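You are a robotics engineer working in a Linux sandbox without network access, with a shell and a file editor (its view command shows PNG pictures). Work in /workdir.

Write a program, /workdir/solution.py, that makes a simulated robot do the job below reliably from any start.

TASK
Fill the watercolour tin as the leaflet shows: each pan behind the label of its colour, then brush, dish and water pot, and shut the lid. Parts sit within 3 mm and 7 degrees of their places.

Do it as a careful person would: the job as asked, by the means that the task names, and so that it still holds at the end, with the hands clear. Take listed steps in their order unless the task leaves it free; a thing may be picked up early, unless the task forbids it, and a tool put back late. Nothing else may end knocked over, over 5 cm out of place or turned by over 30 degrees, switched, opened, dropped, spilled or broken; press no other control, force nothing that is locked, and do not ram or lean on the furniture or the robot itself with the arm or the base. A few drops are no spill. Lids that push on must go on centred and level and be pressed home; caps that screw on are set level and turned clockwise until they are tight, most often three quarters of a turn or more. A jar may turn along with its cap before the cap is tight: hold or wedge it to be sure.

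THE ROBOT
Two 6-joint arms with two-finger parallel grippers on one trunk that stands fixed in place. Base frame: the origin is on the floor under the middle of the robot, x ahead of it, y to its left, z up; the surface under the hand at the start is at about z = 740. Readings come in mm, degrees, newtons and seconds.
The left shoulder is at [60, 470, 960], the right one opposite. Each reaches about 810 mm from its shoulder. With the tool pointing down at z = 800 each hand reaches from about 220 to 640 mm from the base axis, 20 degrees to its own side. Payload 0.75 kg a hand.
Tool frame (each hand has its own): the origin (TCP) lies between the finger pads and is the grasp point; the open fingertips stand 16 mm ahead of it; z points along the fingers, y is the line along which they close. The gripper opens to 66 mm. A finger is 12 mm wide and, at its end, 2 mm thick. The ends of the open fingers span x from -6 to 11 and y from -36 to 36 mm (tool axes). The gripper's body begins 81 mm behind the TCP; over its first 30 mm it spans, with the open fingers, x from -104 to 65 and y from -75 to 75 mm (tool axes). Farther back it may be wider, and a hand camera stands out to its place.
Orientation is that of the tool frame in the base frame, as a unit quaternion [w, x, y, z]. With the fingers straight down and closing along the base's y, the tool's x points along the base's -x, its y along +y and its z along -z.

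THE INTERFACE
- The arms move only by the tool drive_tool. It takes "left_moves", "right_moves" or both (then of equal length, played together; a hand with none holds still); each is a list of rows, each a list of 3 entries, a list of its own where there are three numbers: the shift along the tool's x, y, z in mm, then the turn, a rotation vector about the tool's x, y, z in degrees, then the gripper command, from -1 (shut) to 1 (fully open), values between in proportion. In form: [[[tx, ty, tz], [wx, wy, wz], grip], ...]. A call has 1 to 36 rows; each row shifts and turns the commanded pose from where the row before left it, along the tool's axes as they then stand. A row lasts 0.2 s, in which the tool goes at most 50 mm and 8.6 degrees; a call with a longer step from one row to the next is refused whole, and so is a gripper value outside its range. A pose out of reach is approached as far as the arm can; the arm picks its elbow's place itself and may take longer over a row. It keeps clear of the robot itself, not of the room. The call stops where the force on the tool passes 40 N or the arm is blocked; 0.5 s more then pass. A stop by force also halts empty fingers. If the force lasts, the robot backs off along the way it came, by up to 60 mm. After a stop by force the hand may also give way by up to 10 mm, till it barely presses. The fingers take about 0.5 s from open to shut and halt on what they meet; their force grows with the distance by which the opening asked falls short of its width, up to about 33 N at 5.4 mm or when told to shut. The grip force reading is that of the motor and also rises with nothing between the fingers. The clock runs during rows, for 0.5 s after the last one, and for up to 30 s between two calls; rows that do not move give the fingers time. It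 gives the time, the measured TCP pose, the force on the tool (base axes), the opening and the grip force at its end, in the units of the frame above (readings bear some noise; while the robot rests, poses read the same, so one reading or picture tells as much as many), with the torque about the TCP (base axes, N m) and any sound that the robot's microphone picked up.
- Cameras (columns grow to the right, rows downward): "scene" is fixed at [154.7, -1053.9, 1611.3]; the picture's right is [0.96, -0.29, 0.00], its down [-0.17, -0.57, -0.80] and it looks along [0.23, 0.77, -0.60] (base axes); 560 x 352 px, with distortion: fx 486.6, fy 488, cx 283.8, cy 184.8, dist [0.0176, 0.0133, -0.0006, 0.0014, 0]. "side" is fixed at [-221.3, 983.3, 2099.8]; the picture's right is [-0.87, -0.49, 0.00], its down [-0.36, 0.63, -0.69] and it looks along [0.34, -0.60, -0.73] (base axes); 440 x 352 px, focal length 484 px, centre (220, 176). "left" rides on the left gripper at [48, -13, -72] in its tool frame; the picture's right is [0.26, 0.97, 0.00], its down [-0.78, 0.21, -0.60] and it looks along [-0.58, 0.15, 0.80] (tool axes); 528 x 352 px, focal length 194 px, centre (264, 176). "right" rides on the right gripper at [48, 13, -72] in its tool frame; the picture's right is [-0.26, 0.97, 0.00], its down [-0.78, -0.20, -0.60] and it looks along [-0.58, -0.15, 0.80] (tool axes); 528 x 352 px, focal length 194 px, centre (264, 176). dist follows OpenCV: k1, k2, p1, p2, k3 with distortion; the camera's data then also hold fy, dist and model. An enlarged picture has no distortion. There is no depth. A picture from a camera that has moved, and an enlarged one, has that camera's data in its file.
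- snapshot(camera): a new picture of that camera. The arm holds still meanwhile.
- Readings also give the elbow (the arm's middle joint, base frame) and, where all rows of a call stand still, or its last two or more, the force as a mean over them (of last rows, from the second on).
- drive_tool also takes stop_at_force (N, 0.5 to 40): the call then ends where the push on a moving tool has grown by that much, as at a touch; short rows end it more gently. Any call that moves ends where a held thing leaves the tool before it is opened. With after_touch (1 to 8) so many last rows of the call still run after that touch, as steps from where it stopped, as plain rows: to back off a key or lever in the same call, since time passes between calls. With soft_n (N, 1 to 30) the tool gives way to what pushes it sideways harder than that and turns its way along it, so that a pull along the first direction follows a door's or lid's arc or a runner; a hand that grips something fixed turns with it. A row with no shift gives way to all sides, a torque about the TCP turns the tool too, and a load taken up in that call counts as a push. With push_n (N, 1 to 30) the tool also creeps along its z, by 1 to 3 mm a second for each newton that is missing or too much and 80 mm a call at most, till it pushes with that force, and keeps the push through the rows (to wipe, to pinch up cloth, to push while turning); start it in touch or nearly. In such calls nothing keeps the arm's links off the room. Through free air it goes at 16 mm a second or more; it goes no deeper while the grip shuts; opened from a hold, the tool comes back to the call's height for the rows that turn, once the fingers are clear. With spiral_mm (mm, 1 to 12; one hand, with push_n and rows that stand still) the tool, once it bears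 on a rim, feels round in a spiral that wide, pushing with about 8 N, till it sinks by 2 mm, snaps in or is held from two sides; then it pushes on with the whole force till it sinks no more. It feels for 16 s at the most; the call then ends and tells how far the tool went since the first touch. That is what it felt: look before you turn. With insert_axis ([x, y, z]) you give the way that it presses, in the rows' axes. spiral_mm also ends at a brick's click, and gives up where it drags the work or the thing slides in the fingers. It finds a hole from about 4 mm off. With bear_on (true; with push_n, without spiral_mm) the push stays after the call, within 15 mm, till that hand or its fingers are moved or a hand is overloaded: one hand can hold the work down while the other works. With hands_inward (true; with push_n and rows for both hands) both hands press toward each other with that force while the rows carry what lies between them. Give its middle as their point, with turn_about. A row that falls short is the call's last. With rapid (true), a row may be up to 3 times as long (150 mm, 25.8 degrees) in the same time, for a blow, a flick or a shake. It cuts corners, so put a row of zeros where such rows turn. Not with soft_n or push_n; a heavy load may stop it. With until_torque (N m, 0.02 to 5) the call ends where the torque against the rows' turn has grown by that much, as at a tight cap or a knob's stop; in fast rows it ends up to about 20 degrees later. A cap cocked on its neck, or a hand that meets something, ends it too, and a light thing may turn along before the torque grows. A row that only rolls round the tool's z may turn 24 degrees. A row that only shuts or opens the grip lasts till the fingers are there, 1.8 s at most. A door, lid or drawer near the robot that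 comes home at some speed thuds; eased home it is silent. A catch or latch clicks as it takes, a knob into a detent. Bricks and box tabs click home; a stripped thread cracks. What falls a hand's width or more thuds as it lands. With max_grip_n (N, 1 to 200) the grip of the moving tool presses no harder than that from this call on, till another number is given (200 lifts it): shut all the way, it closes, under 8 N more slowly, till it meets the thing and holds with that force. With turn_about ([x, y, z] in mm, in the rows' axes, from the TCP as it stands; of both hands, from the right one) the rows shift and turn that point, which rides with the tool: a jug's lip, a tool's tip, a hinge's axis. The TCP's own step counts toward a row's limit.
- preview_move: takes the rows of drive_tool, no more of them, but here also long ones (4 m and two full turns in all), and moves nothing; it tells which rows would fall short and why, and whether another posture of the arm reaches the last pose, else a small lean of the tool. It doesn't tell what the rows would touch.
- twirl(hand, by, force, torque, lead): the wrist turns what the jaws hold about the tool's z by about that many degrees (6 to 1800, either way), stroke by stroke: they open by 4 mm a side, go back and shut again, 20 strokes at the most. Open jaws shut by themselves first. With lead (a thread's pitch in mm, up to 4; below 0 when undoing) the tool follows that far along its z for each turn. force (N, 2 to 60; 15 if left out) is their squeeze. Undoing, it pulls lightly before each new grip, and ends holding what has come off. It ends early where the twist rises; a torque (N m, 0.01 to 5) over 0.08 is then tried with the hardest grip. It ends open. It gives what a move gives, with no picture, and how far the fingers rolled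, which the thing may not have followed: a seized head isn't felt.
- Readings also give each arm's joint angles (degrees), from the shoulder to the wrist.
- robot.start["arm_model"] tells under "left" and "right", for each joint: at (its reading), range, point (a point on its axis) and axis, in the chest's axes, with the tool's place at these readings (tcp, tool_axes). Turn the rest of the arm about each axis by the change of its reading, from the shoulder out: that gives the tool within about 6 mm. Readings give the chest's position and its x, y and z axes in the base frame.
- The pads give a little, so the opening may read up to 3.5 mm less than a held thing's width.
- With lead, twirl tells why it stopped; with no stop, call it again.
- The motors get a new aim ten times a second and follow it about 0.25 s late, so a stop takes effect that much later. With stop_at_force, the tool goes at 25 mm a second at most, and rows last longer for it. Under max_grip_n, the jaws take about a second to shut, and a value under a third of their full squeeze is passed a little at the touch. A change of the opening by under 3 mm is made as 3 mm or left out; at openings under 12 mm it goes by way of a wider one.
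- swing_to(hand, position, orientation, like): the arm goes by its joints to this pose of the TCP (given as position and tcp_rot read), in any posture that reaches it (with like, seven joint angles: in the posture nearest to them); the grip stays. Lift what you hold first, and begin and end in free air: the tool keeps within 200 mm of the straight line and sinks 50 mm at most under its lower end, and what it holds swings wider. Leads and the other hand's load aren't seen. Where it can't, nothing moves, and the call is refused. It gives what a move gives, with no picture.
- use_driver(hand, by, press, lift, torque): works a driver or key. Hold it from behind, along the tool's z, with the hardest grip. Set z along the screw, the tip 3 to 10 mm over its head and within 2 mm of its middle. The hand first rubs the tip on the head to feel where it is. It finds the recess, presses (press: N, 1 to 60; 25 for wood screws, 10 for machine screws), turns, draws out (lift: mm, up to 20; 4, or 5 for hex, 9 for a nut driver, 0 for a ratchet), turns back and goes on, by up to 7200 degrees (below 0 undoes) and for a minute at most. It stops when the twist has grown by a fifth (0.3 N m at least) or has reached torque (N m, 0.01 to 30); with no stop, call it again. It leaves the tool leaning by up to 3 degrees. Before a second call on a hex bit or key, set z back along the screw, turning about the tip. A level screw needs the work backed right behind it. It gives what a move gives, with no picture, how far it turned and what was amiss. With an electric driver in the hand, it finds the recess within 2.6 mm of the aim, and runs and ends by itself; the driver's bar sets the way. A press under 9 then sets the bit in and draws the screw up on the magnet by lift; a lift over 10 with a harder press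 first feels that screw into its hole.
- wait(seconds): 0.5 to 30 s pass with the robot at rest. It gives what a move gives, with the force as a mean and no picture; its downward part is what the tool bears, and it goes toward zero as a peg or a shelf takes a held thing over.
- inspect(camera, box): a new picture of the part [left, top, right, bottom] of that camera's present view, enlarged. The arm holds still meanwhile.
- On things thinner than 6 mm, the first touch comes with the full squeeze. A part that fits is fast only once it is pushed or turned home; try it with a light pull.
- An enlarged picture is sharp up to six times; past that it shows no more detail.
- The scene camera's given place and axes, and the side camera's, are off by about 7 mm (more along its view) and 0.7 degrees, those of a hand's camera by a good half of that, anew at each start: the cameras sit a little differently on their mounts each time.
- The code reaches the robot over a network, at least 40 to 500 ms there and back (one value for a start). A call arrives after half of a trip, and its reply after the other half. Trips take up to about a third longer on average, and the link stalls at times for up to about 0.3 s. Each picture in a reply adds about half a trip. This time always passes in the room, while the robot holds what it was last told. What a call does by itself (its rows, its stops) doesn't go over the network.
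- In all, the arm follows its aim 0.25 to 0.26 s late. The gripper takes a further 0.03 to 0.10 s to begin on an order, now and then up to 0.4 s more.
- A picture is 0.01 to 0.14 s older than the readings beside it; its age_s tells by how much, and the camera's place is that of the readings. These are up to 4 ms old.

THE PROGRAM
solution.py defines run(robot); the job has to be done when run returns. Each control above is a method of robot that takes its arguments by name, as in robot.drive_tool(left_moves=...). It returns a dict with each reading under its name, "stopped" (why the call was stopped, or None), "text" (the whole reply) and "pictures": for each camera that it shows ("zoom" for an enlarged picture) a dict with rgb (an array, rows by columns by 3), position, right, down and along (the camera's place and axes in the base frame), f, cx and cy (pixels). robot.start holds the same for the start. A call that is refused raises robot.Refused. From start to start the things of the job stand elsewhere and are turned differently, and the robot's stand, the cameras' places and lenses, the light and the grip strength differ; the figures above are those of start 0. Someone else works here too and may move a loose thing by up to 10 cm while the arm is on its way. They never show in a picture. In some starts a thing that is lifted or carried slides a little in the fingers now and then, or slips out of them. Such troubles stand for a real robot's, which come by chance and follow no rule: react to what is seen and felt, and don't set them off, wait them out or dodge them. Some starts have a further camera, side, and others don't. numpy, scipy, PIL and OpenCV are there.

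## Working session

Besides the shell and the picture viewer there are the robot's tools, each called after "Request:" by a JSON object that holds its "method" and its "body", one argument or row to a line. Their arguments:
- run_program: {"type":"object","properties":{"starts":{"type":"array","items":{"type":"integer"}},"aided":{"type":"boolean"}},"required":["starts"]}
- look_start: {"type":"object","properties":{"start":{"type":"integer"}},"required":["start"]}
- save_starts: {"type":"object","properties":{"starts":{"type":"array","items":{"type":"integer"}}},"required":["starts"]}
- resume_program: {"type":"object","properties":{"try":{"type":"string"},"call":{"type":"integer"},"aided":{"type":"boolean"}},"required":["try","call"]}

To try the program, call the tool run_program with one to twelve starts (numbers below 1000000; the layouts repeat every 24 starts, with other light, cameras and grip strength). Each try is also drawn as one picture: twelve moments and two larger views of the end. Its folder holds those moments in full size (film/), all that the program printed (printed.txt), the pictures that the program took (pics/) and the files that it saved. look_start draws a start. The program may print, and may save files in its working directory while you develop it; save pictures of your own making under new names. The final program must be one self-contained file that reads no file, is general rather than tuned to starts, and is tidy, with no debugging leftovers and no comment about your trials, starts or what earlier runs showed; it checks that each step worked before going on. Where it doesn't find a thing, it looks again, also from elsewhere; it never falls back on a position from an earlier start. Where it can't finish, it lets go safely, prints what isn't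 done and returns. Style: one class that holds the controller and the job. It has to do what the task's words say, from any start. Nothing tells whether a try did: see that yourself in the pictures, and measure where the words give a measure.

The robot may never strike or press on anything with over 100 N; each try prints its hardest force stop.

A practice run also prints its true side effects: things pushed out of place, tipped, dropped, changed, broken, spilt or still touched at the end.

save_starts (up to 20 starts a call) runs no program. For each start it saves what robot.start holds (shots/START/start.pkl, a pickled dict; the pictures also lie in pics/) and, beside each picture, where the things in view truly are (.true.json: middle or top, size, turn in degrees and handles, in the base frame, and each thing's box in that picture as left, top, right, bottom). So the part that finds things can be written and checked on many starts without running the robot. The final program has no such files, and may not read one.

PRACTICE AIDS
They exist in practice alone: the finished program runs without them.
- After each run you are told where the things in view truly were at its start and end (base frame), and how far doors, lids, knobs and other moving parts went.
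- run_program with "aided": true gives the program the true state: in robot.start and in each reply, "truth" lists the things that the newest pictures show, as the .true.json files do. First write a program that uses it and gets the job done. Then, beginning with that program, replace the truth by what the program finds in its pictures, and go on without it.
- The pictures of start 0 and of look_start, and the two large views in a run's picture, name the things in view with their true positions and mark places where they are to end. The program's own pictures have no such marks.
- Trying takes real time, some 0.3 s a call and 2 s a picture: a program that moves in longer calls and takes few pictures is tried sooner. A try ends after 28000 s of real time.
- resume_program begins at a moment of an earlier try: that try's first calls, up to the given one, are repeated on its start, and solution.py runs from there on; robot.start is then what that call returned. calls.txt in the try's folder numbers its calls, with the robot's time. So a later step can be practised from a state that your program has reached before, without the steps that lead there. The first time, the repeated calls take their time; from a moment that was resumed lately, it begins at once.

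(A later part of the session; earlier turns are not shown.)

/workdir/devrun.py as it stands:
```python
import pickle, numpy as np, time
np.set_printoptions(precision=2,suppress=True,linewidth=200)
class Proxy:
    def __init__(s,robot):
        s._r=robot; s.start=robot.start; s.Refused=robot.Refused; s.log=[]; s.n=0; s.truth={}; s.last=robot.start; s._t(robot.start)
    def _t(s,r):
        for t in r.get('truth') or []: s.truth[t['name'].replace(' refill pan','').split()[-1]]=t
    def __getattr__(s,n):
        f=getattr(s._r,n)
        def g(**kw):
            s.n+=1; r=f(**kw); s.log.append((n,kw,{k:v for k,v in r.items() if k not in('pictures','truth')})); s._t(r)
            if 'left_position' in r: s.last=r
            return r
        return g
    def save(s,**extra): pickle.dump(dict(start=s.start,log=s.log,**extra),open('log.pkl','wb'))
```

View /workdir/runs/059_start20/film.png

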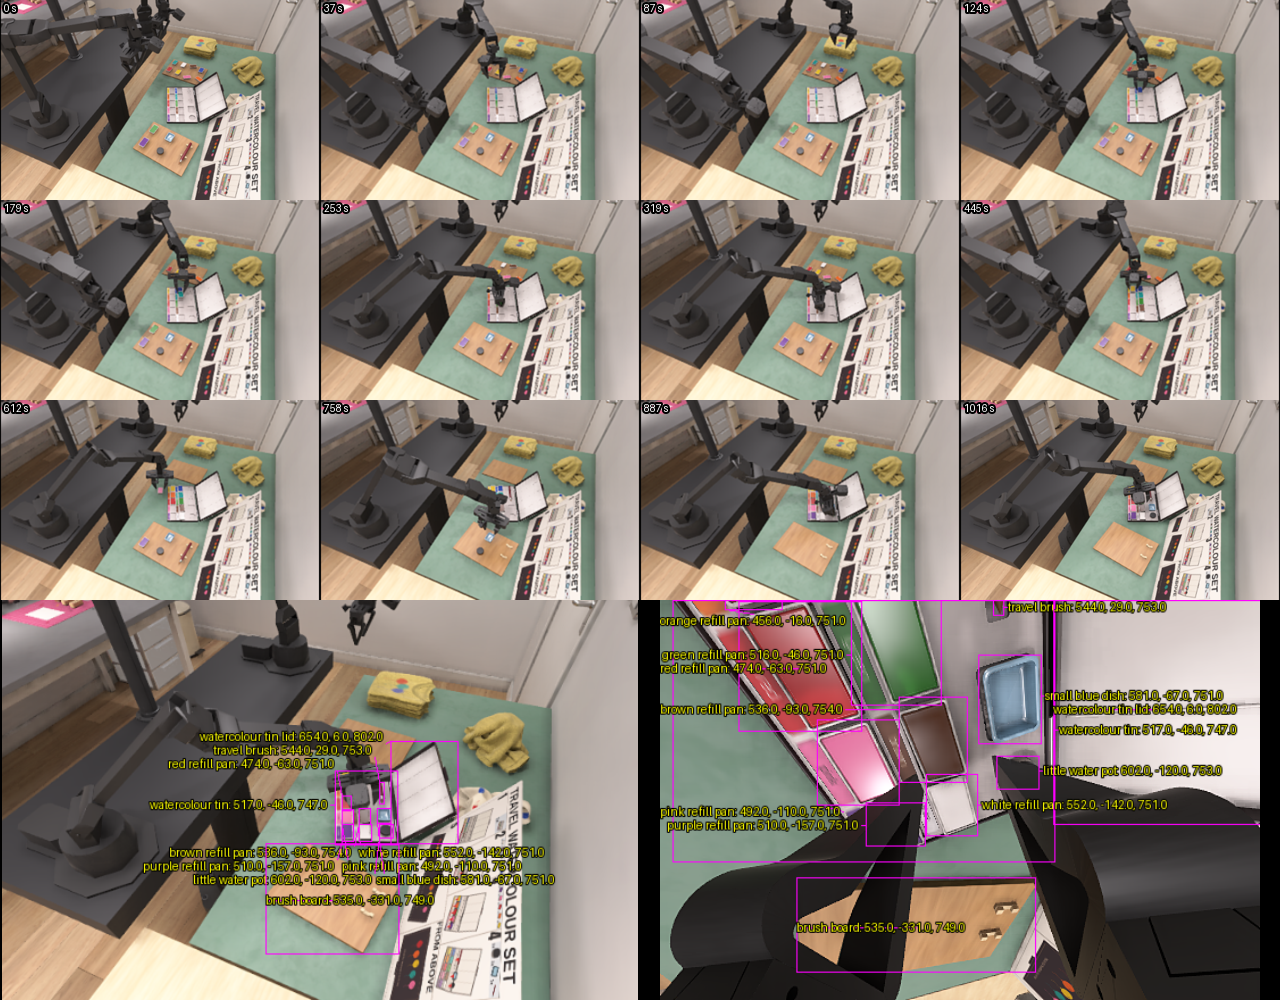

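View /workdir/runs/059_start21/film.png

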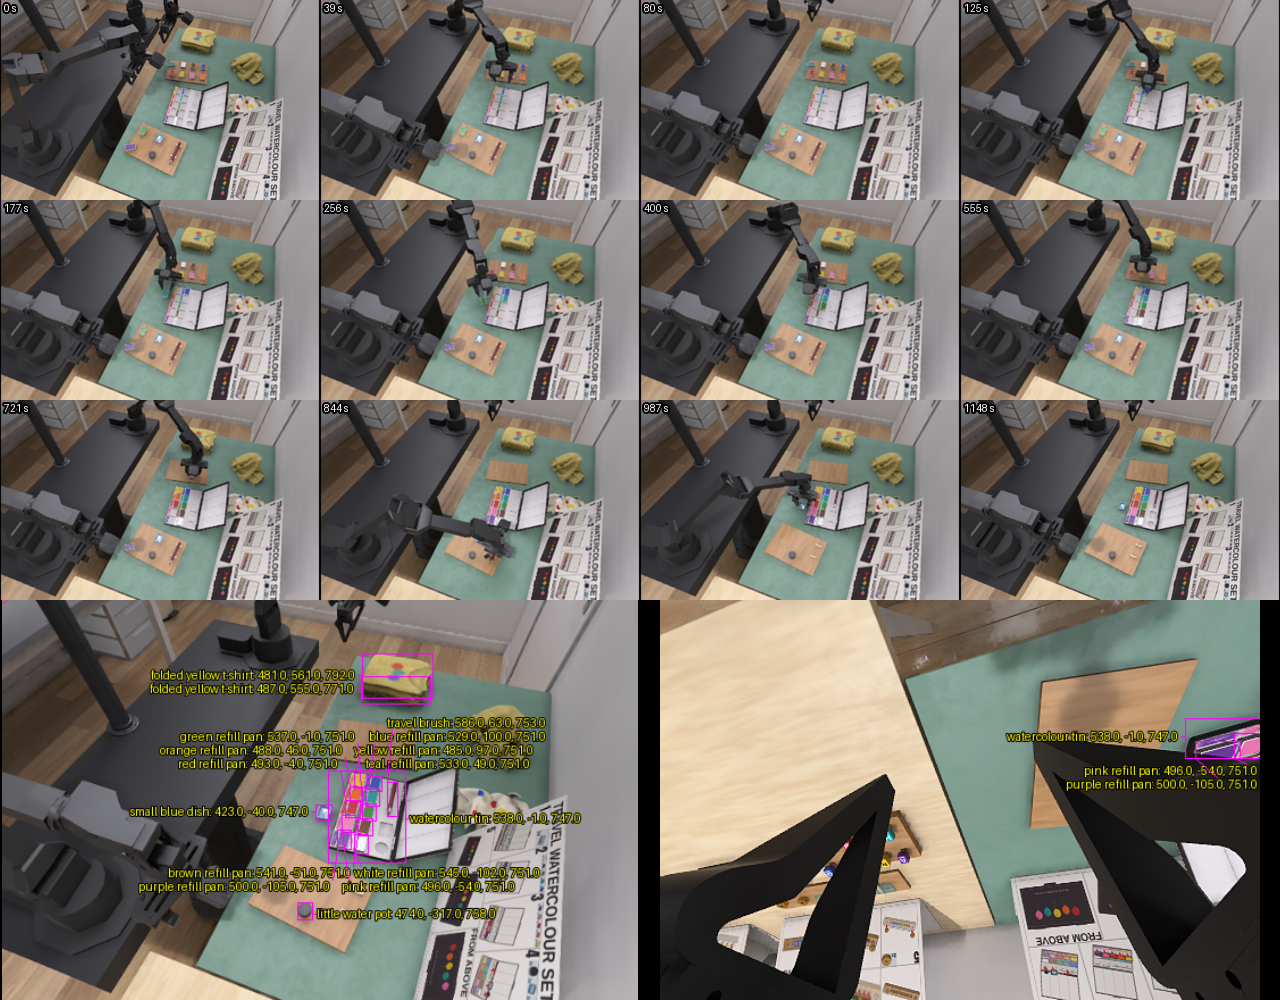

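```bash
cd /workdir; ls runs/059_start20 runs/059_start20/pics | head -30; ls runs/059_start20/pics | wc -l; cat dev/stub.py; cat devbase.py; cat show.py; cat replan.py
```

```text
runs/059_start20:
calls.txt
film
film.png
pics
printed.txt
solution.py

runs/059_start20/pics:
000_left.json
000_left.png
000_right.json
000_right.png
000_scene.json
000_scene.png
000_side.json
000_side.png
006_right.json
006_right.png
007_zoom.json
007_zoom.png
010_right.json
010_right.png
012_right.json
012_right.png
015_right.json
015_right.png
017_right.json
017_right.png
021_left.json
462
import sys; sys.path.insert(0,'/workdir')
from devbase import *
def run(robot): main(robot)
from job import *
from devrun import *
import traceback,sys,time,copy,glob
def rel(A,B): D=inv(A)@B; return f'{D[:3,3].round(1)} {turn_of(D).round(1)}'
def tr(P,n):
    if n not in P.truth or 'tin' not in P.truth: return ''
    t=P.truth[n]; tin=P.truth['tin']; T=level(tin['centre'][:2]+[0],tin['yaw'])
    return f"TRUE {t['centre']} tilt {t['tilt']} off {(carry(inv(T),t['centre'])[:2]-SLOTS[n]).round(1)} dyaw {(t['yaw']-tin['yaw']+45)%90-45} tin {tin['centre'][:2]} {tin['yaw']}"
class Dev(Job):
    def __init__(s,robot):
        s.moves=[]; s.views=[]; s.tag=''; s.f=open('trace.txt','w'); super().__init__(robot)
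    def say(s,*a): print(f'[{s.robot.n} v{len(s.views)-1} {s.robot.last.get("clock",0):.0f}s]',*a,file=s.f,flush=True)
    steps=None
    def ease(s,arm,g,*a,**k):
        q=arm.joints.copy(); e=super().ease(arm,g,*a,**k); s.moves.append((arm.name,q,arm.joints.copy(),g,e,arm.lag.copy(),sys._getframe(1).f_code.co_name))
        f=s.robot.last[arm.name+'_contact_force']; t=s.robot.last['text']; snd=' '.join(l for l in t.split('\n') if 'click' in l or 'thud' in l or 'sound' in l)
        if s.steps is not None: s.steps.append(f'({e[0]:.1f} {e[1]:.1f} {e[2]:.1f}|{f[2]:.0f}{snd})')
        else: s.say('  ease',sys._getframe(1).f_code.co_name,f'z{g[2,3]:.1f}',e.round(1),f,snd)
        return e
    def look(s,arm,*a,**k):
        v=super().look(arm,*a,**k); v.arm=arm.name; v.truth=dict(s.robot.truth); v.tag=s.tag+' '+sys._getframe(1+(sys._getframe(1).f_code.co_name=='look_at')).f_code.co_name; v.call=s.robot.n; v.fits=[]; v.calls=[]; s.views.append(v); return v
    def fit(s,view,image,guess,start,edges,*a):
        r=super().fit(view,image,guess,start,edges,*a); s.lastfit=r
        if hasattr(view,'fits'): view.fits.append((r[0],edges))
        return r
    def search(s,*a): r=super().search(*a); s.lastscore=r[1]; return r
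    def match(s,view,kind,guess,spread,pivot=None,*a):
        r=super().match(view,kind,guess,spread,pivot,*a); p,h,sh=s.lastfit
        view.calls.append(('part',[n for n,x in KINDS.items() if x is kind][0],guess,spread,pivot,r))
        s.say('  part',sys._getframe(2).f_code.co_name,h,round(sh,2),round(float(s.lastscore),2),rel(guess,r[0]),f'z{r[0][2,3]:.1f}'); return r
    def lower(s,arm,g,c,l):
        s.steps=[]; h=super().lower(arm,g,c,l); s.say('  lower',round(h,1),'last',round(l,1),' '.join(s.steps)); s.steps=None; return h
    def see_tin(s,view,*a,**k):
        g=s.tin; r=super().see_tin(view,*a,**k); p,h,sh=s.lastfit
        view.calls.append(('tin',[(x.seated,x.rest) for x in s.parts],g,a,k,r))
        s.say('  tin',sys._getframe(1).f_code.co_name,'OK' if r is not None else 'FAIL',h,round(sh,2),round(float(s.lastscore),2),rel(g,r) if r is not None else '',f'z{p[2,3]:.1f} tilt{tilt_of(p):.1f}'); return r
    def calibrate_eye(s,arm): r=super().calibrate_eye(arm); s.say('eye',arm.name,r[0],r[1][:3,3].round(1)); return r
    def calibrate(s,arm): s.tag='cal'; super().calibrate(arm); s.say('offsets',arm.offset.round(1),arm.white); s.tag='scan'
    def scan(s,*a):
        super().scan(*a); s.say('scan',' '.join(f'{p.name}:{p.pose[0,3]:.0f},{p.pose[1,3]:.0f},{yaw_of(p.pose):.0f}/{colour_misfit(p.colour,p):.0f}' for p in s.parts if p.pose is not None and not p.seated))
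    def plan(s,part,spots):
        t=time.time(); r=super().plan(part,spots); s.say(' plan',len(spots),round(r[0],1),r[1] and (r[1].name,round(tilt_of(r[2])),round(yaw_of(r[2]))),r[3],f'{time.time()-t:.1f}s'); return r
    limit=2200
    def scan_at(s,*a):
        if s.robot.last.get('clock',0)>s.limit: raise SystemError('too long')
        return super().scan_at(*a)
    def install(s,part): s.tag=part.name; s.say('INSTALL',part.name); s.checkpoint(); super().install(part)
    def raise_lid(s): s.tag='lid'; s.say('RAISE'); super().raise_lid()
    def press_lid(s): s.tag='lid'; s.say('PRESS'); super().press_lid(); s.say('PRESSED',s.pressed)
    def close_lid(s): s.tag='lid'; s.say('CLOSE'); s.checkpoint(); super().close_lid()
    def review(s): s.tag='review'; s.say('REVIEW'); s.checkpoint(); super().review()
    def prepare(s): super().prepare(); s.say('BASE',[rel(np.eye(4),inv(s.tin)@a.base@s.tin) for a in s.arms])
    def see_face(s,view):
        t=time.time(); r=super().see_face(view); s.say('  face',r is not None,s.lastfit[1:],f'{time.time()-t:.1f}s'); return r
    def survey_tin(s,arm):
        r=super().survey_tin(arm); T=s.robot.truth
        s.say('SURVEY',arm.name,s.tin[:3,3].round(1),round(yaw_of(s.tin),1),'lid',round(s.lid_angle,1),'TRUE',*((T['tin']['centre'],T['tin']['yaw'],T.get('lid',{}).get('now')) if 'tin' in T else ())); return r
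    points=None
    def checkpoint(s):
        if s.points is None: s.points={}
        strip=lambda o,*k:{a:copy.deepcopy(b) for a,b in vars(o).items() if a not in k}
        s.points[s.robot.n]=dict(parts=[strip(p,'kind') for p in s.parts],arms=[dict(strip(a,'part'),part=a.part and a.part.name) for a in s.arms],arm=s.arm.name,
            job={k:getattr(s,k) for k in ('tin','surveyed','mat','lid_angle','shut','ready','full','pressed')})
    def restore(s,c):
        for p,d in zip(s.parts,c['parts']): vars(p).update(d)
        for a,d in zip(s.arms,c['arms']): vars(a).update(d); a.part=a.part and [p for p in s.parts if p.name==a.part][0]
        vars(s).update(c['job']); s.arm=[a for a in s.arms if a.name==c['arm']][0]
    def travel(s,arm,goal):
        s.engage(arm); f=s.move
        def g(a,*route,**k):
            ps=[s.hand(arm),*route]; r=[min(s.room_by_lid(arm,p) for p in between(a_,b_,10)) for a_,b_ in zip(ps,ps[1:])]
            if min(r)<10: s.say('  TIGHT',sys._getframe(2).f_code.co_name,arm.name,np.round(r))
            del s.move; f(a,*route,**k)
        s.move=g; super().travel(arm,goal)
    def slide(s,part): s.say('SLIDE'); super().slide(part)
    def see_seat(s,view,part):
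        r=super().see_seat(view,part); view.calls.append(('seat',part.name,s.tin,r)); s.say('  seat',part.name,s.lastfit[1],round(s.lastfit[2],2),f'margin {r[1]:.3f}',r[0] is not None and rel(s.tin@part.slot,r[0])); return r
    def verify(s,part,arm=None):
        super().verify(part,arm); s.say(' HOME' if part.seated else ' NOT HOME',part.name,part.rest is not None and rel(part.slot,part.rest),tr(s.robot,part.name))
    def let_go(s,arm):
        n=s.robot.n; z=s.hand(arm)[2,3]; h=inv(s.tin@arm.part.slot)@s.hand(arm)@arm.hold; t=tilt_of(s.hand(arm)); super().let_go(arm); s.say('  LETGO calls',s.robot.n-n,'rose',round(s.hand(arm)[2,3]-z,1),'at',h[:3,3].round(1),f'tilt {t:.0f}')
    def back_off(s): s.say('TROUBLE',sys.exc_info()[1],s.arm.opening); super().back_off()
KINDS=dict(PAN=PAN,DISH=DISH,POT=POT,BRUSH=BRUSH,PALE_PAN=PALE_PAN)
def main(robot,exp=lambda j,P:j.run(),cls=Dev,resume=None):
    P=Proxy(robot); t=time.time()
    if resume:
        P.old=pickle.load(open(f'/workdir/runs/{resume[0]}/log.pkl','rb')); P.start=P.old['start']; P.n=resume[1]
    j=cls(P)
    if resume and resume[1] in (P.old.get('points') or {}): j.restore(P.old['points'][resume[1]])
    try: exp(j,P)
    except Exception: traceback.print_exc(file=sys.stdout)
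    for a in j.arms: a.part=None
    P.save(moves=j.moves,views=j.views,arms=j.arms,points=j.points)
    print(f'real {time.time()-t:.0f}s cpu {time.process_time():.0f}s')
_print=print
def quiet():
    import job; seen={}
    def p(*a):
        k=' '.join(map(str,a)); seen[k]=seen.get(k,0)+1
        if seen[k]<=2: _print(k)
    job.print=p
quiet()
class Dropper(Dev):
    """practice only: lets a carried part go at a random moment"""
    rate=.3; only=None; seed=0
    def __init__(s,robot):
        super().__init__(robot); s.rng=np.random.default_rng(int(abs(robot.start['left_position'][0])*10+abs(robot.start['right_position'][1])*100+np.sum(robot.start['pictures']['scene']['rgb'][0]))+s.seed); s.when=None; s.dropped={}
    def fetch(s,part):
        n=s.dropped.get(part.name,0)
        s.when=None if n or s.rng.random()>(s.only or {}).get(part.name,s.rate) else int(s.rng.choice([0,1,2],p=[.25,.6,.15]))
        super().fetch(part)
    def move(s,arm,*g,**k):
        s.armed=False
        if arm.part and s.when is not None:
            s.armed=s.when==0; s.when=s.when-1 if s.when else None
        super().move(arm,*g,**k)
    armed=False
    def drive(s,arm,commands,rest=0):
        if not(s.armed and arm.part): return super().drive(arm,commands,rest)
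        s.armed=False; s.dropped[arm.part.name]=1; k=int(s.rng.integers(1,len(commands)-1)); w=s.width(arm.part.kind,arm.hold)
        f=s.robot.drive_tool
        def g(**kw):
            rows=kw[arm.name+'_moves']
            rows=rows[:k+3]
            for r in rows[k:k+2]: r[2]=(w+5)/33-1
            kw[arm.name+'_moves']=rows+[[[0,0,0],[0,0,0],-1.]]*3
            del s.robot.drive_tool
            return dict(f(**kw),stopped='the held thing left the tool')
        s.robot.drive_tool=g
        s.say('DROP',arm.part.name,k,len(commands),(inv(s.tin)@commands[k])[:3,3].round())
        super().drive(arm,commands,rest)
    def find(s,part):
        super().find(part); s.say('FOUND',part.name,part.pose[:3,3].round(),round(yaw_of(part.pose)),tr(s.robot,part.name))
from ld import *
def show(L,j,idx,cols=3,out='pics/m.png',scale=1):
    ims=[]
    for i in idx:
        v=L['views'][i]; im=v.rgb[...,::-1].copy()
        for k,(p,e) in enumerate(getattr(v,'fits',[])):
            if len(e): draw(j,v,p,e,im=im,col=[(0,255,255),(0,0,255),(255,0,255),(255,255,0)][k%4])
        cv2.putText(im,f'{i} {v.tag}',(4,14),0,.5,(0,255,255)); ims.append(im)
    mont(ims,out,cols,scale)
if __name__=='__main__':
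    L,j=load(sys.argv[1]); idx=[int(a) for a in sys.argv[2:]]; show(L,j,idx,3 if len(idx)!=4 else 2)
from ld import *
import devbase,time,os,importlib.util
spec=importlib.util.spec_from_file_location('old','dev/job_v7.py'); old=importlib.util.module_from_spec(spec); spec.loader.exec_module(old)
def prep(M,L,c):
    class R: start=L['start']
    j=M.Job(R); devbase.Dev.restore(j,c); return j
def best(j,p):
    r=j.plan(p,[])
    if r[0]>35: r=j.plan(p,j.free_spots(p))
    return r
f=lambda r:f"{r[0]:.0f} {r[1].name} t{tilt_of(r[2]):.0f} y{yaw_of(r[2]):.0f} x{r[2][0,3]:.0f} {r[3]}" if r[1] else 'none'
for run in sys.argv[1:]:
    L,_=load(run); T=open(glob.glob(f'runs/{run}')[0]+'/trace.txt').read().split('\n'); n=0; tt=0
    for l in T:
        if 'INSTALL' in l:
            k=int(l[1:].split()[0]); name=l.split()[-1]; out=[]
            import job
            for M in (old,job):
                j=prep(M,L,L['points'][k]); p=[p for p in j.parts if p.name==name][0]; p.tries=0
                if p.pose is None and run.endswith('115'): p.pose=level([432,268,762],84)
                if p.pose is None: break
                t=time.time(); out.append(f(best(j,p))); t=time.time()-t
            if out:
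                n+=1; tt=max(tt,t)
                if out[0].split()[1:5]!=out[1].split()[1:5] or out[1].split()[-1] in('35.0','19','54.0'): print(run,k,name,'|',out[0],'|',out[1])
    print(run,n,f'{tt:.1f}s')
```

```bash
cd /workdir && cp dev/stub.py solution.py && cat ld.py summ.py devrun.py; head -20 runs/059_start20/calls.txt
```

```text
from job import *
import pickle,sys,glob
from mont import mont
np.set_printoptions(precision=2,suppress=True,linewidth=200)
def load(run):
    L=pickle.load(open(sorted(glob.glob(f'/workdir/runs/{run}*/log.pkl'),key=len)[0],'rb'))
    class R: start=L['start']
    return L,Job(R)
def draw(j,v,T,E,k=1,col=(0,255,255),im=None):
    if im is None: im=cv2.resize(v.rgb[...,::-1],None,fx=k,fy=k,interpolation=cv2.INTER_CUBIC)
    for u in j.project(v,T,E[:,:3])*k:
        if np.abs(u).max()<5000: cv2.circle(im,(int(u[0]),int(u[1])),0 if k==1 else 1,col,-1)
    return im
import sys,glob,re,numpy as np
for d in sorted(glob.glob(f'runs/{sys.argv[1]}_start*'),key=lambda s:int(s.split('start')[1])):
    T=open(d+'/trace.txt').read().split('\n')
    rv=[i for i,l in enumerate(T) if 'REVIEW' in l]
    offs={}
    for l in T[rv[-1] if rv else 0:]:
        m=re.search(r'HOME (\w+) .*off \[(.*?)\] dyaw (\S+)',l)
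        if m: offs[m[1]]=(np.hypot(*map(float,m[2].split())),float(m[3]))
    print(d,'max off',max(((round(v[0],1),k) for k,v in offs.items()),default=None),'brush',offs.get('brush'),'installs',sum('INSTALL' in l for l in T),'lowers',sum(' lower ' in l and 'last' in l for l in T),'tinfail',sum('FAIL' in l for l in T))
    for l in T:
        if re.search('TROUBLE|NOT HOME',l): print('   ',l[:200])
import pickle, numpy as np, time
np.set_printoptions(precision=2,suppress=True,linewidth=200)
class Proxy:
    def __init__(s,robot):
        s._r=robot; s.start=robot.start; s.Refused=robot.Refused; s.log=[]; s.n=0; s.truth={}; s.last=robot.start; s._t(robot.start)
    def _t(s,r):
        for t in r.get('truth') or []: s.truth[t['name'].replace(' refill pan','').split()[-1]]=t
    def __getattr__(s,n):
        f=getattr(s._r,n)
        def g(**kw):
            s.n+=1; r=f(**kw); s.log.append((n,kw,{k:v for k,v in r.items() if k not in('pictures','truth')})); s._t(r)
            if 'left_position' in r: s.last=r
            return r
        return g
    def save(s,**extra): pickle.dump(dict(start=s.start,log=s.log,**extra),open('log.pkl','wb'))
1 1.3 s swing_to
2 2.1 s swing_to
3 5.3 s drive_tool
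4 7.8 s drive_tool
5 7.9 s snapshot
6 8.0 s inspect
7 10.3 s drive_tool
8 10.4 s snapshot
9 15.0 s drive_tool
10 15.0 s snapshot
11 17.7 s drive_tool
12 17.8 s snapshot
13 21.2 s drive_tool
14 21.3 s snapshot
15 25.5 s drive_tool
16 29.7 s drive_tool
17 29.8 s snapshot
18 29.9 s inspect
19 31.8 s drive_tool
20 31.8 s snapshot
```

Request:
{"method": "run_program", "body": {
  "starts": [20,21],
  "aided": true
}}

```text
start 20: the program ran to its end; ended at 949 s after 647 calls; force stops 0; side effects: none; picture: runs/060_start20/film.png
truly, at the start (base frame, mm): watercolour tin middle [517.0, -57.0, 747.0], turned -69.0 degrees; teal refill pan middle [365.0, 276.0, 756.0], turned -96.0 degrees; red refill pan middle [356.0, 192.0, 756.0], turned -96.0 degrees; white refill pan middle [427.0, 269.0, 756.0], turned -96.0 degrees; yellow refill pan middle [418.0, 186.0, 756.0], turned -96.0 degrees; brown refill pan middle [490.0, 279.0, 756.0], turned 26.0 degrees; pink refill pan middle [484.0, 158.0, 756.0], turned -150.0 degrees; blue refill pan middle [550.0, 256.0, 756.0], turned -96.0 degrees; orange refill pan middle [559.0, 167.0, 756.0], turned 150.0 degrees; green refill pan middle [450.0, -274.0, 756.0], turned -100.0 degrees; purple refill pan middle [436.0, -357.0, 756.0], turned -100.0 degrees; travel brush middle [628.0, -342.0, 760.0], turned -9.0 degrees; small blue dish middle [537.0, -289.0, 756.0], turned -100.0 degrees; little water pot middle [523.0, -372.0, 758.0], turned -100.0 degrees; pan board middle [453.0, 224.0, 744.0], turned -96.0 degrees; brush board middle [535.0, -331.0, 749.0], turned -100.0 degrees
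truly, at the end (base frame, mm): watercolour tin middle [514.0, -46.0, 747.0], turned -69.0 degrees; teal refill pan middle [495.0, 0.0, 751.0], turned -69.0 degrees; red refill pan middle [471.0, -62.0, 751.0], turned -69.0 degrees; white refill pan middle [548.0, -141.0, 751.0], turned -69.0 degrees; yellow refill pan middle [435.0, 32.0, 751.0], turned -69.0 degrees; brown refill pan middle [532.0, -96.0, 754.0], turned -68.0 degrees; pink refill pan middle [489.0, -109.0, 751.0], turned 111.0 degrees; blue refill pan middle [477.0, 48.0, 751.0], turned -69.0 degrees; orange refill pan middle [453.0, -15.0, 751.0], turned 111.0 degrees; green refill pan middle [513.0, -46.0, 751.0], turned -69.0 degrees; purple refill pan middle [507.0, -157.0, 751.0], turned 111.0 degrees; travel brush middle [542.0, 28.0, 753.0], turned 21.0 degrees; small blue dish middle [578.0, -67.0, 751.0], turned -69.0 degrees; little water pot middle [598.0, -120.0, 753.0], turned -79.0 degrees; watercolour tin lid middle [651.0, 5.0, 802.0], turned to 135.0 degrees (shut 0.0, open 135.0); folded yellow t-shirt middle [481.0, 511.0, 792.0], turned -90.0 degrees
truly, parts that move: watercolour tin lid turns from 0 (shut) to 135 (open) degrees: 135 at the start, 135 to 135 on the way, 135 at the end
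brown: the pan that was taken for it has another colour
Traceback (most recent call last):
  File "/workdir/devbase.py", line 90, in main
    try: exp(j,P)
         ~~~^^^^^
  File "/workdir/devbase.py", line 84, in <lambda>
    def main(robot,exp=lambda j,P:j.run(),cls=Dev,resume=None):
                                  ~~~~~^^
  File "/workdir/job.py", line 1365, in run
    if self.persist('filling', self.fill, lambda: self.full, 4):
       ~~~~~~~~~~~~^^^^^^^^^^^^^^^^^^^^^^^^^^^^^^^^^^^^^^^^^^^^
  File "/workdir/job.py", line 1324, in persist
    step()
    ~~~~^^
  File "/workdir/job.py", line 1357, in fill
    if not self.persist(part.name, lambda: self.install(part), lambda: part.seated, 14 - part.tries):
           ~~~~~~~~~~~~^^^^^^^^^^^^^^^^^^^^^^^^^^^^^^^^^^^^^^^^^^^^^^^^^^^^^^^^^^^^^^^^^^^^^^^^^^^^^
  File "/workdir/job.py", line 1324, in persist
    step()
    ~~~~^^
  File "/workdir/job.py", line 1357, in <lambda>
    if not self.persist(part.name, lambda: self.install(part), lambda: part.seated, 14 - part.tries):
                                           ~~~~~~~~~~~~^^^^^^
  File "/workdir/devbase.py", line 47, in install
    def install(s,part): s.tag=part.name; s.say('INSTALL',part.name); s.checkpoint(); super().install(part)
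                                                                                      ~~~~~~~~~~~~~~~^^^^^^
  File "/workdir/job.py", line 1346, in install
    self.fetch(part)
    ~~~~~~~~~~^^^^^^
  File "/workdir/job.py", line 1053, in fetch
    arm = self.take(part)
  File "/workdir/job.py", line 1031, in take
    self.confirm(arm, part, 6, 7, 4)
    ~~~~~~~~~~~~^^^^^^^^^^^^^^^^^^^^
  File "/workdir/job.py", line 1093, in confirm
    self.name_things([SimpleNamespace(kind=PAN, pose=pose, colour=colour, trust=1.6, doubt=0)])
    ~~~~~~~~~~~~~~~~^^^^^^^^^^^^^^^^^^^^^^^^^^^^^^^^^^^^^^^^^^^^^^^^^^^^^^^^^^^^^^^^^^^^^^^^^^^
  File "/workdir/job.py", line 886, in name_things
    thing.colour = min(thing.colour, part.colour, key=np.min)
                   ~~~^^^^^^^^^^^^^^^^^^^^^^^^^^^^^^^^^^^^^^^
TypeError: '>' not supported between instances of 'float' and 'NoneType'
real 458s cpu 102s

start 21: the program ran to its end; ended at 1195 s after 754 calls; force stops 0; side effects: none; picture: runs/060_start21/film.png
truly, at the start (base frame, mm): watercolour tin middle [535.0, -1.0, 747.0], turned -86.0 degrees; teal refill pan middle [373.0, 278.0, 756.0], turned 24.0 degrees; red refill pan middle [399.0, 206.0, 756.0], turned -81.0 degrees; white refill pan middle [447.0, 298.0, 756.0], turned -81.0 degrees; yellow refill pan middle [460.0, 216.0, 756.0], turned -81.0 degrees; brown refill pan middle [508.0, 308.0, 756.0], turned -81.0 degrees; pink refill pan middle [521.0, 225.0, 756.0], turned -81.0 degrees; blue refill pan middle [569.0, 318.0, 756.0], turned -81.0 degrees; orange refill pan middle [582.0, 235.0, 756.0], turned -81.0 degrees; green refill pan middle [388.0, -216.0, 756.0], turned -97.0 degrees; purple refill pan middle [365.0, -315.0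, 756.0], turned 28.0 degrees; travel brush middle [568.0, -276.0, 760.0], turned -6.0 degrees; small blue dish middle [476.0, -227.0, 756.0], turned -97.0 degrees; little water pot middle [474.0, -317.0, 758.0], turned -57.0 degrees; pan board middle [484.0, 262.0, 744.0], turned -81.0 degrees; brush board middle [475.0, -269.0, 749.0], turned -97.0 degrees
truly, at the end (base frame, mm): watercolour tin middle [542.0, 5.0, 747.0], turned -85.0 degrees; teal refill pan middle [537.0, 56.0, 751.0], turned -86.0 degrees; red refill pan middle [496.0, 1.0, 751.0], turned -85.0 degrees; white refill pan middle [548.0, -96.0, 751.0], turned -86.0 degrees; yellow refill pan middle [488.0, 103.0, 751.0], turned -85.0 degrees; brown refill pan middle [545.0, -45.0, 751.0], turned -85.0 degrees; pink refill pan middle [500.0, -49.0, 751.0], turned -85.0 degrees; blue refill pan middle [532.0, 106.0, 751.0], turned -85.0 degrees; orange refill pan middle [492.0, 52.0, 751.0], turned -86.0 degrees; green refill pan middle [541.0, 4.0, 751.0], turned 94.0 degrees; purple refill pan middle [504.0, -99.0, 751.0], turned 95.0 degrees; travel brush middle [589.0, 69.0, 753.0], turned -175.0 degrees; small blue dish middle [427.0, -34.0, 747.0], turned -86.0 degrees; little water pot middle [474.0, -317.0, 758.0], turned -57.0 degrees; folded yellow t-shirt middle [481.0, 561.0, 792.0], turned -90.0 degrees; folded yellow t-shirt middle [487.0, 555.0, 771.0], turned -89.0 degrees
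truly, parts that move: watercolour tin lid turns from 0 (shut) to 135 (open) degrees: 135 at the start, 135 to 135 on the way, 135 at the end
dish: no hand can take it
dish: no hand can take it
Not done: the lid is not shut. Not in place: dish, pot.
real 531s cpu 107s
```

```bash
cd /workdir && awk '/INSTALL brown/,/INSTALL white/' runs/060_start20/trace.txt | cut -c1-330 | head -90
```

```text
[174 v55 259s] INSTALL brown
[174 v55 259s]  plan 0 240 None None 0.3s
[174 v55 259s]  plan 45 36.8 ('left', 0, 180) 40.0 0.2s
[177 v56 268s]   part see_loose 128 1.0 0.4 [-5.1  1.1  2.7] [-0.  -0.  -0.9] z763.7
[178 v56 271s]   ease take z771.2 [ 0.9 -1.5  0.3] [3.1, -1.9, -0.6] 
[179 v57 271s]   part see_loose 128 1.0 0.4 [-0.2  0.3  0.6] [ 0.  -0.   0.1] z764.3
[180 v57 274s]   ease take z756.8 [0.4 0.7 0.6] [-5.7, 3.6, -0.3] 
[181 v57 275s]   lower 0.6 last 0 
[184 v58 278s]   part see_hold 97 0.76 0.39 [0.  0.  0.1] [-0. -0. -0.] z792.6
[184 v58 278s]   part see_hold 97 0.76 0.39 [0.1 0.  0. ] [-0. -0. -0.] z792.6
[184 v58 278s]   part see_hold 120 0.94 0.39 [0.1 0.2 0. ] [-0.1 -0.7 -0. ] z792.6
[184 v58 278s]   part see_hold 90 0.7 0.4 [ 0.5  0.1 -2. ] [-0.   0.5 -0. ] z790.6
[186 v59 283s]   part see_hold 109 0.85 0.31 [0. 0. 0.] [-0.  0. -0.] z801.0
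[187 v60 283s]   tin see_both OK 390 0.97 0.32 [-0.   1.6  0.3] [0.2 0.2 0. ] z750.4 tilt0.1
[189 v60 287s]   ease set_down z744.8 [ 0.8 -0.7  2. ] [5.1, -9.1, 3.2] 
[192 v60 292s]   LETGO calls 3 rose 35.2 at [-170.1 -117.3   -4.6] tilt 0
[193 v61 292s]   part see_loose 128 1.0 0.4 [-0.  -0.2 -0.5] [-0.   0.  -0.2] z753.5
[193 v61 292s] INSTALL brown
[193 v61 292s]  plan 0 72.4 ('right', 15, -90) 59.00000000000001 0.4s
[193 v61 292s]  plan 45 72.4 ('right', 15, -90) 59.00000000000001 0.4s
[196 v62 302s]   part see_loose 128 1.0 0.4 [ 0.4 -0.5  0.8] [0.  0.  0.1] z754.3
[197 v62 305s]   ease take z763.1 [-1.2  0.5  0.7] [-3.3, -4.8, -0.9] 
[198 v63 305s]   part see_loose 128 1.0 0.38 [-0.3  0.   0.2] [ 0.  -0.   0.1] z754.5
[199 v63 308s]   ease take z748.3 [-0.3 -0.8 -0.1] [-0.3, -1.5, -0.5] 
[200 v63 309s]   lower -0.1 last 0 
[203 v64 312s]   part see_hold 97 0.76 0.32 [0.  0.1 0.1] [-0. -0.  0.] z780.9
[203 v64 312s]   part see_hold 96 0.75 0.32 [0.  0.2 0.1] [ 0. -0.  0.] z780.9
[203 v64 312s]   part see_hold 98 0.77 0.32 [0.1 0.1 0.2] [ 0.2 -0.1  0.1] z781.0
[203 v64 312s]   part see_hold 94 0.73 0.39 [ 0.1  2.  -1.7] [ 1.6 -0.   0.1] z779.1
[205 v65 315s]   part see_hold 45 0.35 0.25 [0. 0. 0.] [ 0. -0.  0.] z794.6
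[205 v65 315s]   part see_hold 49 0.38 0.24 [0.  0.5 0.2] [ 0. -0.  0.] z794.7
[205 v65 315s]   part see_hold 70 0.55 0.25 [0.1 0.1 0.2] [ 1.3 -0.1  0.1] z794.8
[205 v65 315s]   part see_hold 69 0.54 0.4 [ 0.   2.  -1.6] [ 2.9 -0.   0.1] z792.9
[206 v66 315s]   tin see_both OK 433 0.96 0.35 [-0.1 -2.  -0.2] [-0.1 -0.2 -0.2] z750.2 tilt0.1
[208 v66 319s]   ease insert z768.9 [-1.5 -2.  -4. ] [0.3, 0.6, -0.9] 
[209 v67 319s]   part see_hold 68 0.53 0.26 [ 0. -0.  0.] [ 0. -0.  0.] z771.2
[209 v67 319s]   part see_hold 68 0.53 0.26 [0. 0. 0.] [ 0. -0.  0.] z771.2
[209 v67 319s]   part see_hold 78 0.61 0.26 [0.1 0.1 0.1] [ 1.3 -0.   0.1] z771.3
[209 v67 319s]   part see_hold 77 0.6 0.4 [ 0.1  1.9 -1.6] [ 2.7 -0.   0.1] z769.5
[210 v68 319s]   tin see_both OK 283 0.91 0.36 [-0.  -0.1 -0.2] [-0.  -0.   0.1] z750.0 tilt0.2
[217 v68 326s]   lower 1.0 last -3.5 (-0.2 0.5 0.7|1) (-0.6 -0.3 -0.9|2) (-0.2 -0.4 -0.7|3) (1.0 0.7 1.3|6) (0.8 -0.1 2.3|4) (1.2 0.3 4.1|8)
[220 v68 331s]   LETGO calls 3 rose 35.1 at [0.  1.4 1.1] tilt 15
[221 v69 331s]   tin see_slot OK 264 0.91 0.31 [-2.6  1.3  0.3] [ 0.  -0.1 -0.2] z750.3 tilt0.2
[221 v69 331s]   seat brown 119 0.93 margin 0.078 [0.5 0.  0.2] [ 0. -0.  0.]
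[221 v69 331s]  HOME brown [0.5 0.  0.2] [ 0. -0.  0.] TRUE [532.0, -100.0, 751.0] tilt 0 off [-0.4 -0.5] dyaw 0.0 tin [516.0, -52.0] -69.0
[221 v69 331s] INSTALL white
[632 v199 921s] INSTALL brown
[635 v200 930s]   tin see_slot OK 281 0.98 0.32 [0.6 0.1 0.1] [ 0.  -0.2  0.1] z750.3 tilt0.2
[635 v200 930s]   seat brown 110 0.86 margin -0.154 [ 1.4 -0.1  3.2] [ 0.1 -8.3  0.7]
[637 v201 933s]   tin see_slot OK 306 0.98 0.39 [ 0.1 -0.  -0.2] [ 0.1 -0.1 -0.1] z750.1 tilt0.3
[637 v201 933s]   seat brown 119 0.93 margin -0.152 [1.3 0.1 3.1] [ 0.1 -8.3  0.6]
[637 v201 933s]  NOT HOME brown [ 1.4 -0.1  3.2] [ 0.1 -8.3  0.7] TRUE [532.0, -96.0, 754.0] tilt 8 off [2.2 0.7] dyaw 1.0 tin [514.0, -46.0] -69.0
[637 v201 933s]  plan 0 116.2 ('right', 15, -90) 54.00000000000001 0.0s
[637 v201 933s]  plan 50 116.2 ('right', 15, -90) 54.00000000000001 0.1s
[639 v202 937s]   part see_loose 126 0.98 0.35 [-0.4  0.2 -0.2] [0.3 0.2 0.4] z760.7
[639 v202 937s] TROUBLE the pan that was taken for it has another colour 53.7
[641 v202 939s] INSTALL brown
[643 v203 942s]   tin see_slot OK 286 0.99 0.38 [-0.2  0.2  0.5] [-0.1  0.1  0. ] z750.6 tilt0.2
[643 v203 942s]   seat brown 113 0.88 margin -0.152 [1.3 0.  3.2] [-0.  -8.5  0.8]
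[645 v204 945s]   tin see_slot OK 303 0.97 0.38 [-0.1 -0.1 -0.4] [ 0.1 -0.1 -0. ] z750.2 tilt0.2
[645 v204 945s]   seat brown 120 0.94 margin -0.149 [1.3 0.1 3.1] [ 0.1 -8.3  0.8]
[645 v204 945s]  NOT HOME brown [1.3 0.  3.2] [-0.  -8.5  0.8] TRUE [532.0, -96.0, 754.0] tilt 8 off [2.2 0.7] dyaw 1.0 tin [514.0, -46.0] -69.0
[645 v204 945s]  plan 0 119.1 ('right', 15, -90) 54.00000000000001 0.1s
[645 v204 945s]  plan 50 124.4 ('right', 15, -90) 54.00000000000001 0.1s
[647 v205 949s]   part see_loose 125 0.98 0.34 [-0.2 -0.  -0.1] [0.3 0.3 0.2] z760.9
```

```bash
cd /workdir && awk '/REVIEW/,0' runs/060_start20/trace.txt | cut -c1-260 | grep -v "  tin " | tail -50
```

```text
[599 v178 865s] REVIEW
[602 v180 869s] SURVEY right [520.6 -45.3 749.3] -69.1 lid 135 TRUE [514.0, -46.0, 747.0] -69.0 135.0
[604 v181 873s]   seat white 125 0.98 margin 0.063 [-0.2 -0.2  0.1] [ 0.1  0.  -0.1]
[604 v181 873s]  HOME white [-0.2 -0.2  0.1] [ 0.1  0.  -0.1] TRUE [548.0, -141.0, 751.0] tilt 0 off [-0.9 -0.5] dyaw 0.0 tin [514.0, -46.0] -69.0
[605 v182 873s]   seat purple 32 0.73 margin -0.001 False
[607 v183 876s]   seat purple 110 0.86 margin 0.034 [-0.   0.5  0.2] [0.1 0.  0.1]
[607 v183 876s]  HOME purple [-0.   0.5  0.2] [0.1 0.  0.1] TRUE [507.0, -157.0, 751.0] tilt 0 off [-0.7  0.5] dyaw 0.0 tin [514.0, -46.0] -69.0
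[608 v184 876s]   seat pot 77 0.8 margin 0.061 [ 0.1  0.2 -0.1] [-0.1  0.   0. ]
[608 v184 876s]  HOME pot [ 0.1  0.2 -0.1] [-0.1  0.   0. ] TRUE [598.0, -120.0, 753.0] tilt 0 off [-0.   0.1] dyaw -10.0 tin [514.0, -46.0] -69.0
[609 v185 876s]   seat brown 125 0.98 margin -0.228 [1.4 0.  3.2] [ 0.2 -8.3  0.8]
[611 v186 880s]   seat brown 120 0.94 margin -0.147 [1.4 0.1 3.2] [ 0.2 -8.3  0.8]
[611 v186 880s]  NOT HOME brown [1.4 0.  3.2] [ 0.2 -8.3  0.8] TRUE [532.0, -96.0, 754.0] tilt 8 off [2.2 0.7] dyaw 1.0 tin [514.0, -46.0] -69.0
[612 v187 880s]   seat pink 48 0.94 margin -0.004 False
[614 v188 884s]   seat pink 128 1.0 margin 0.070 [-0.1  0.2  0. ] [-0.  -0.   0.1]
[614 v188 884s]  HOME pink [-0.1  0.2  0. ] [-0.  -0.   0.1] TRUE [489.0, -109.0, 751.0] tilt 0 off [-1.   0.9] dyaw 0.0 tin [514.0, -46.0] -69.0
[615 v189 884s]   seat dish 96 1.0 margin 0.074 [0.4 0.8 0.6] [ 0.2 -0.1  0. ]
[615 v189 884s]  HOME dish [0.4 0.8 0.6] [ 0.2 -0.1  0. ] TRUE [578.0, -67.0, 751.0] tilt 0 off [0.4 0.4] dyaw 0.0 tin [514.0, -46.0] -69.0
[616 v190 884s]   seat green 124 0.97 margin 0.078 [-0.1  0.4 -0. ] [ 0.  -0.1  0. ]
[616 v190 884s]  HOME green [-0.1  0.4 -0. ] [ 0.  -0.1  0. ] TRUE [513.0, -46.0, 751.0] tilt 0 off [-0.4  0.9] dyaw 0.0 tin [514.0, -46.0] -69.0
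[617 v191 884s]   seat red 128 1.0 margin 0.042 [0.  0.3 0.1] [ 0.   0.  -0.1]
[617 v191 884s]  HOME red [0.  0.3 0.1] [ 0.   0.  -0.1] TRUE [471.0, -62.0, 751.0] tilt 0 off [-0.5  0.9] dyaw 0.0 tin [514.0, -46.0] -69.0
[618 v192 884s]   seat teal 36 0.73 margin 0.023 False
[621 v193 896s]   seat teal 128 1.0 margin 0.021 [ 0.2 -0.3  0. ] [0. 0. 0.]
[621 v193 896s]  HOME teal [ 0.2 -0.3  0. ] [0. 0. 0.] TRUE [495.0, 0.0, 751.0] tilt 0 off [1.1 0.5] dyaw 0.0 tin [514.0, -46.0] -69.0
[622 v194 896s]   seat orange 100 0.97 margin -0.004 [ 0.6 -0.1  0.1] [-0.   0.  -0.1]
[625 v195 906s]   seat orange 128 1.0 margin 0.045 [ 0.6 -0.  -0.2] [-0. -0. -0.]
[625 v195 906s]  HOME orange [ 0.6 -0.  -0.2] [-0. -0. -0.] TRUE [453.0, -15.0, 751.0] tilt 0 off [0.1 1. ] dyaw 0.0 tin [514.0, -46.0] -69.0
[628 v196 915s]   part verify 144 1.0 0.33 [0.1 0.5 1.2] [0.  0.6 0.1] z760.8
[628 v196 915s]  HOME brush [0.1 0.5 1.2] [0.  0.6 0.1] TRUE [542.0, 28.0, 753.0] tilt 90 off [1.  0.9] dyaw 0.0 tin [514.0, -46.0] -69.0
[629 v197 915s]   seat blue 127 0.99 margin 0.027 [ 0.2  0.1 -0. ] [ 0. -0.  0.]
[629 v197 915s]  HOME blue [ 0.2  0.1 -0. ] [ 0. -0.  0.] TRUE [477.0, 48.0, 751.0] tilt 0 off [0.8 0.9] dyaw 0.0 tin [514.0, -46.0] -69.0
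[630 v198 915s]   seat yellow 0 0.0 margin 0.000 False
[632 v199 921s]   seat yellow 126 0.98 margin 0.028 [-0.1  0.1 -0. ] [ 0.  -0.   0.1]
[632 v199 921s]  HOME yellow [-0.1  0.1 -0. ] [ 0.  -0.   0.1] TRUE [435.0, 32.0, 751.0] tilt 0 off [0.7 1. ] dyaw 0.0 tin [514.0, -46.0] -69.0
[632 v199 921s] INSTALL brown
[635 v200 930s]   seat brown 110 0.86 margin -0.154 [ 1.4 -0.1  3.2] [ 0.1 -8.3  0.7]
[637 v201 933s]   seat brown 119 0.93 margin -0.152 [1.3 0.1 3.1] [ 0.1 -8.3  0.6]
[637 v201 933s]  NOT HOME brown [ 1.4 -0.1  3.2] [ 0.1 -8.3  0.7] TRUE [532.0, -96.0, 754.0] tilt 8 off [2.2 0.7] dyaw 1.0 tin [514.0, -46.0] -69.0
[637 v201 933s]  plan 0 116.2 ('right', 15, -90) 54.00000000000001 0.0s
[637 v201 933s]  plan 50 116.2 ('right', 15, -90) 54.00000000000001 0.1s
[639 v202 937s]   part see_loose 126 0.98 0.35 [-0.4  0.2 -0.2] [0.3 0.2 0.4] z760.7
[639 v202 937s] TROUBLE the pan that was taken for it has another colour 53.7
[641 v202 939s] INSTALL brown
[643 v203 942s]   seat brown 113 0.88 margin -0.152 [1.3 0.  3.2] [-0.  -8.5  0.8]
[645 v204 945s]   seat brown 120 0.94 margin -0.149 [1.3 0.1 3.1] [ 0.1 -8.3  0.8]
[645 v204 945s]  NOT HOME brown [1.3 0.  3.2] [-0.  -8.5  0.8] TRUE [532.0, -96.0, 754.0] tilt 8 off [2.2 0.7] dyaw 1.0 tin [514.0, -46.0] -69.0
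[645 v204 945s]  plan 0 119.1 ('right', 15, -90) 54.00000000000001 0.1s
[645 v204 945s]  plan 50 124.4 ('right', 15, -90) 54.00000000000001 0.1s
[647 v205 949s]   part see_loose 125 0.98 0.34 [-0.2 -0.  -0.1] [0.3 0.3 0.2] z760.9
```

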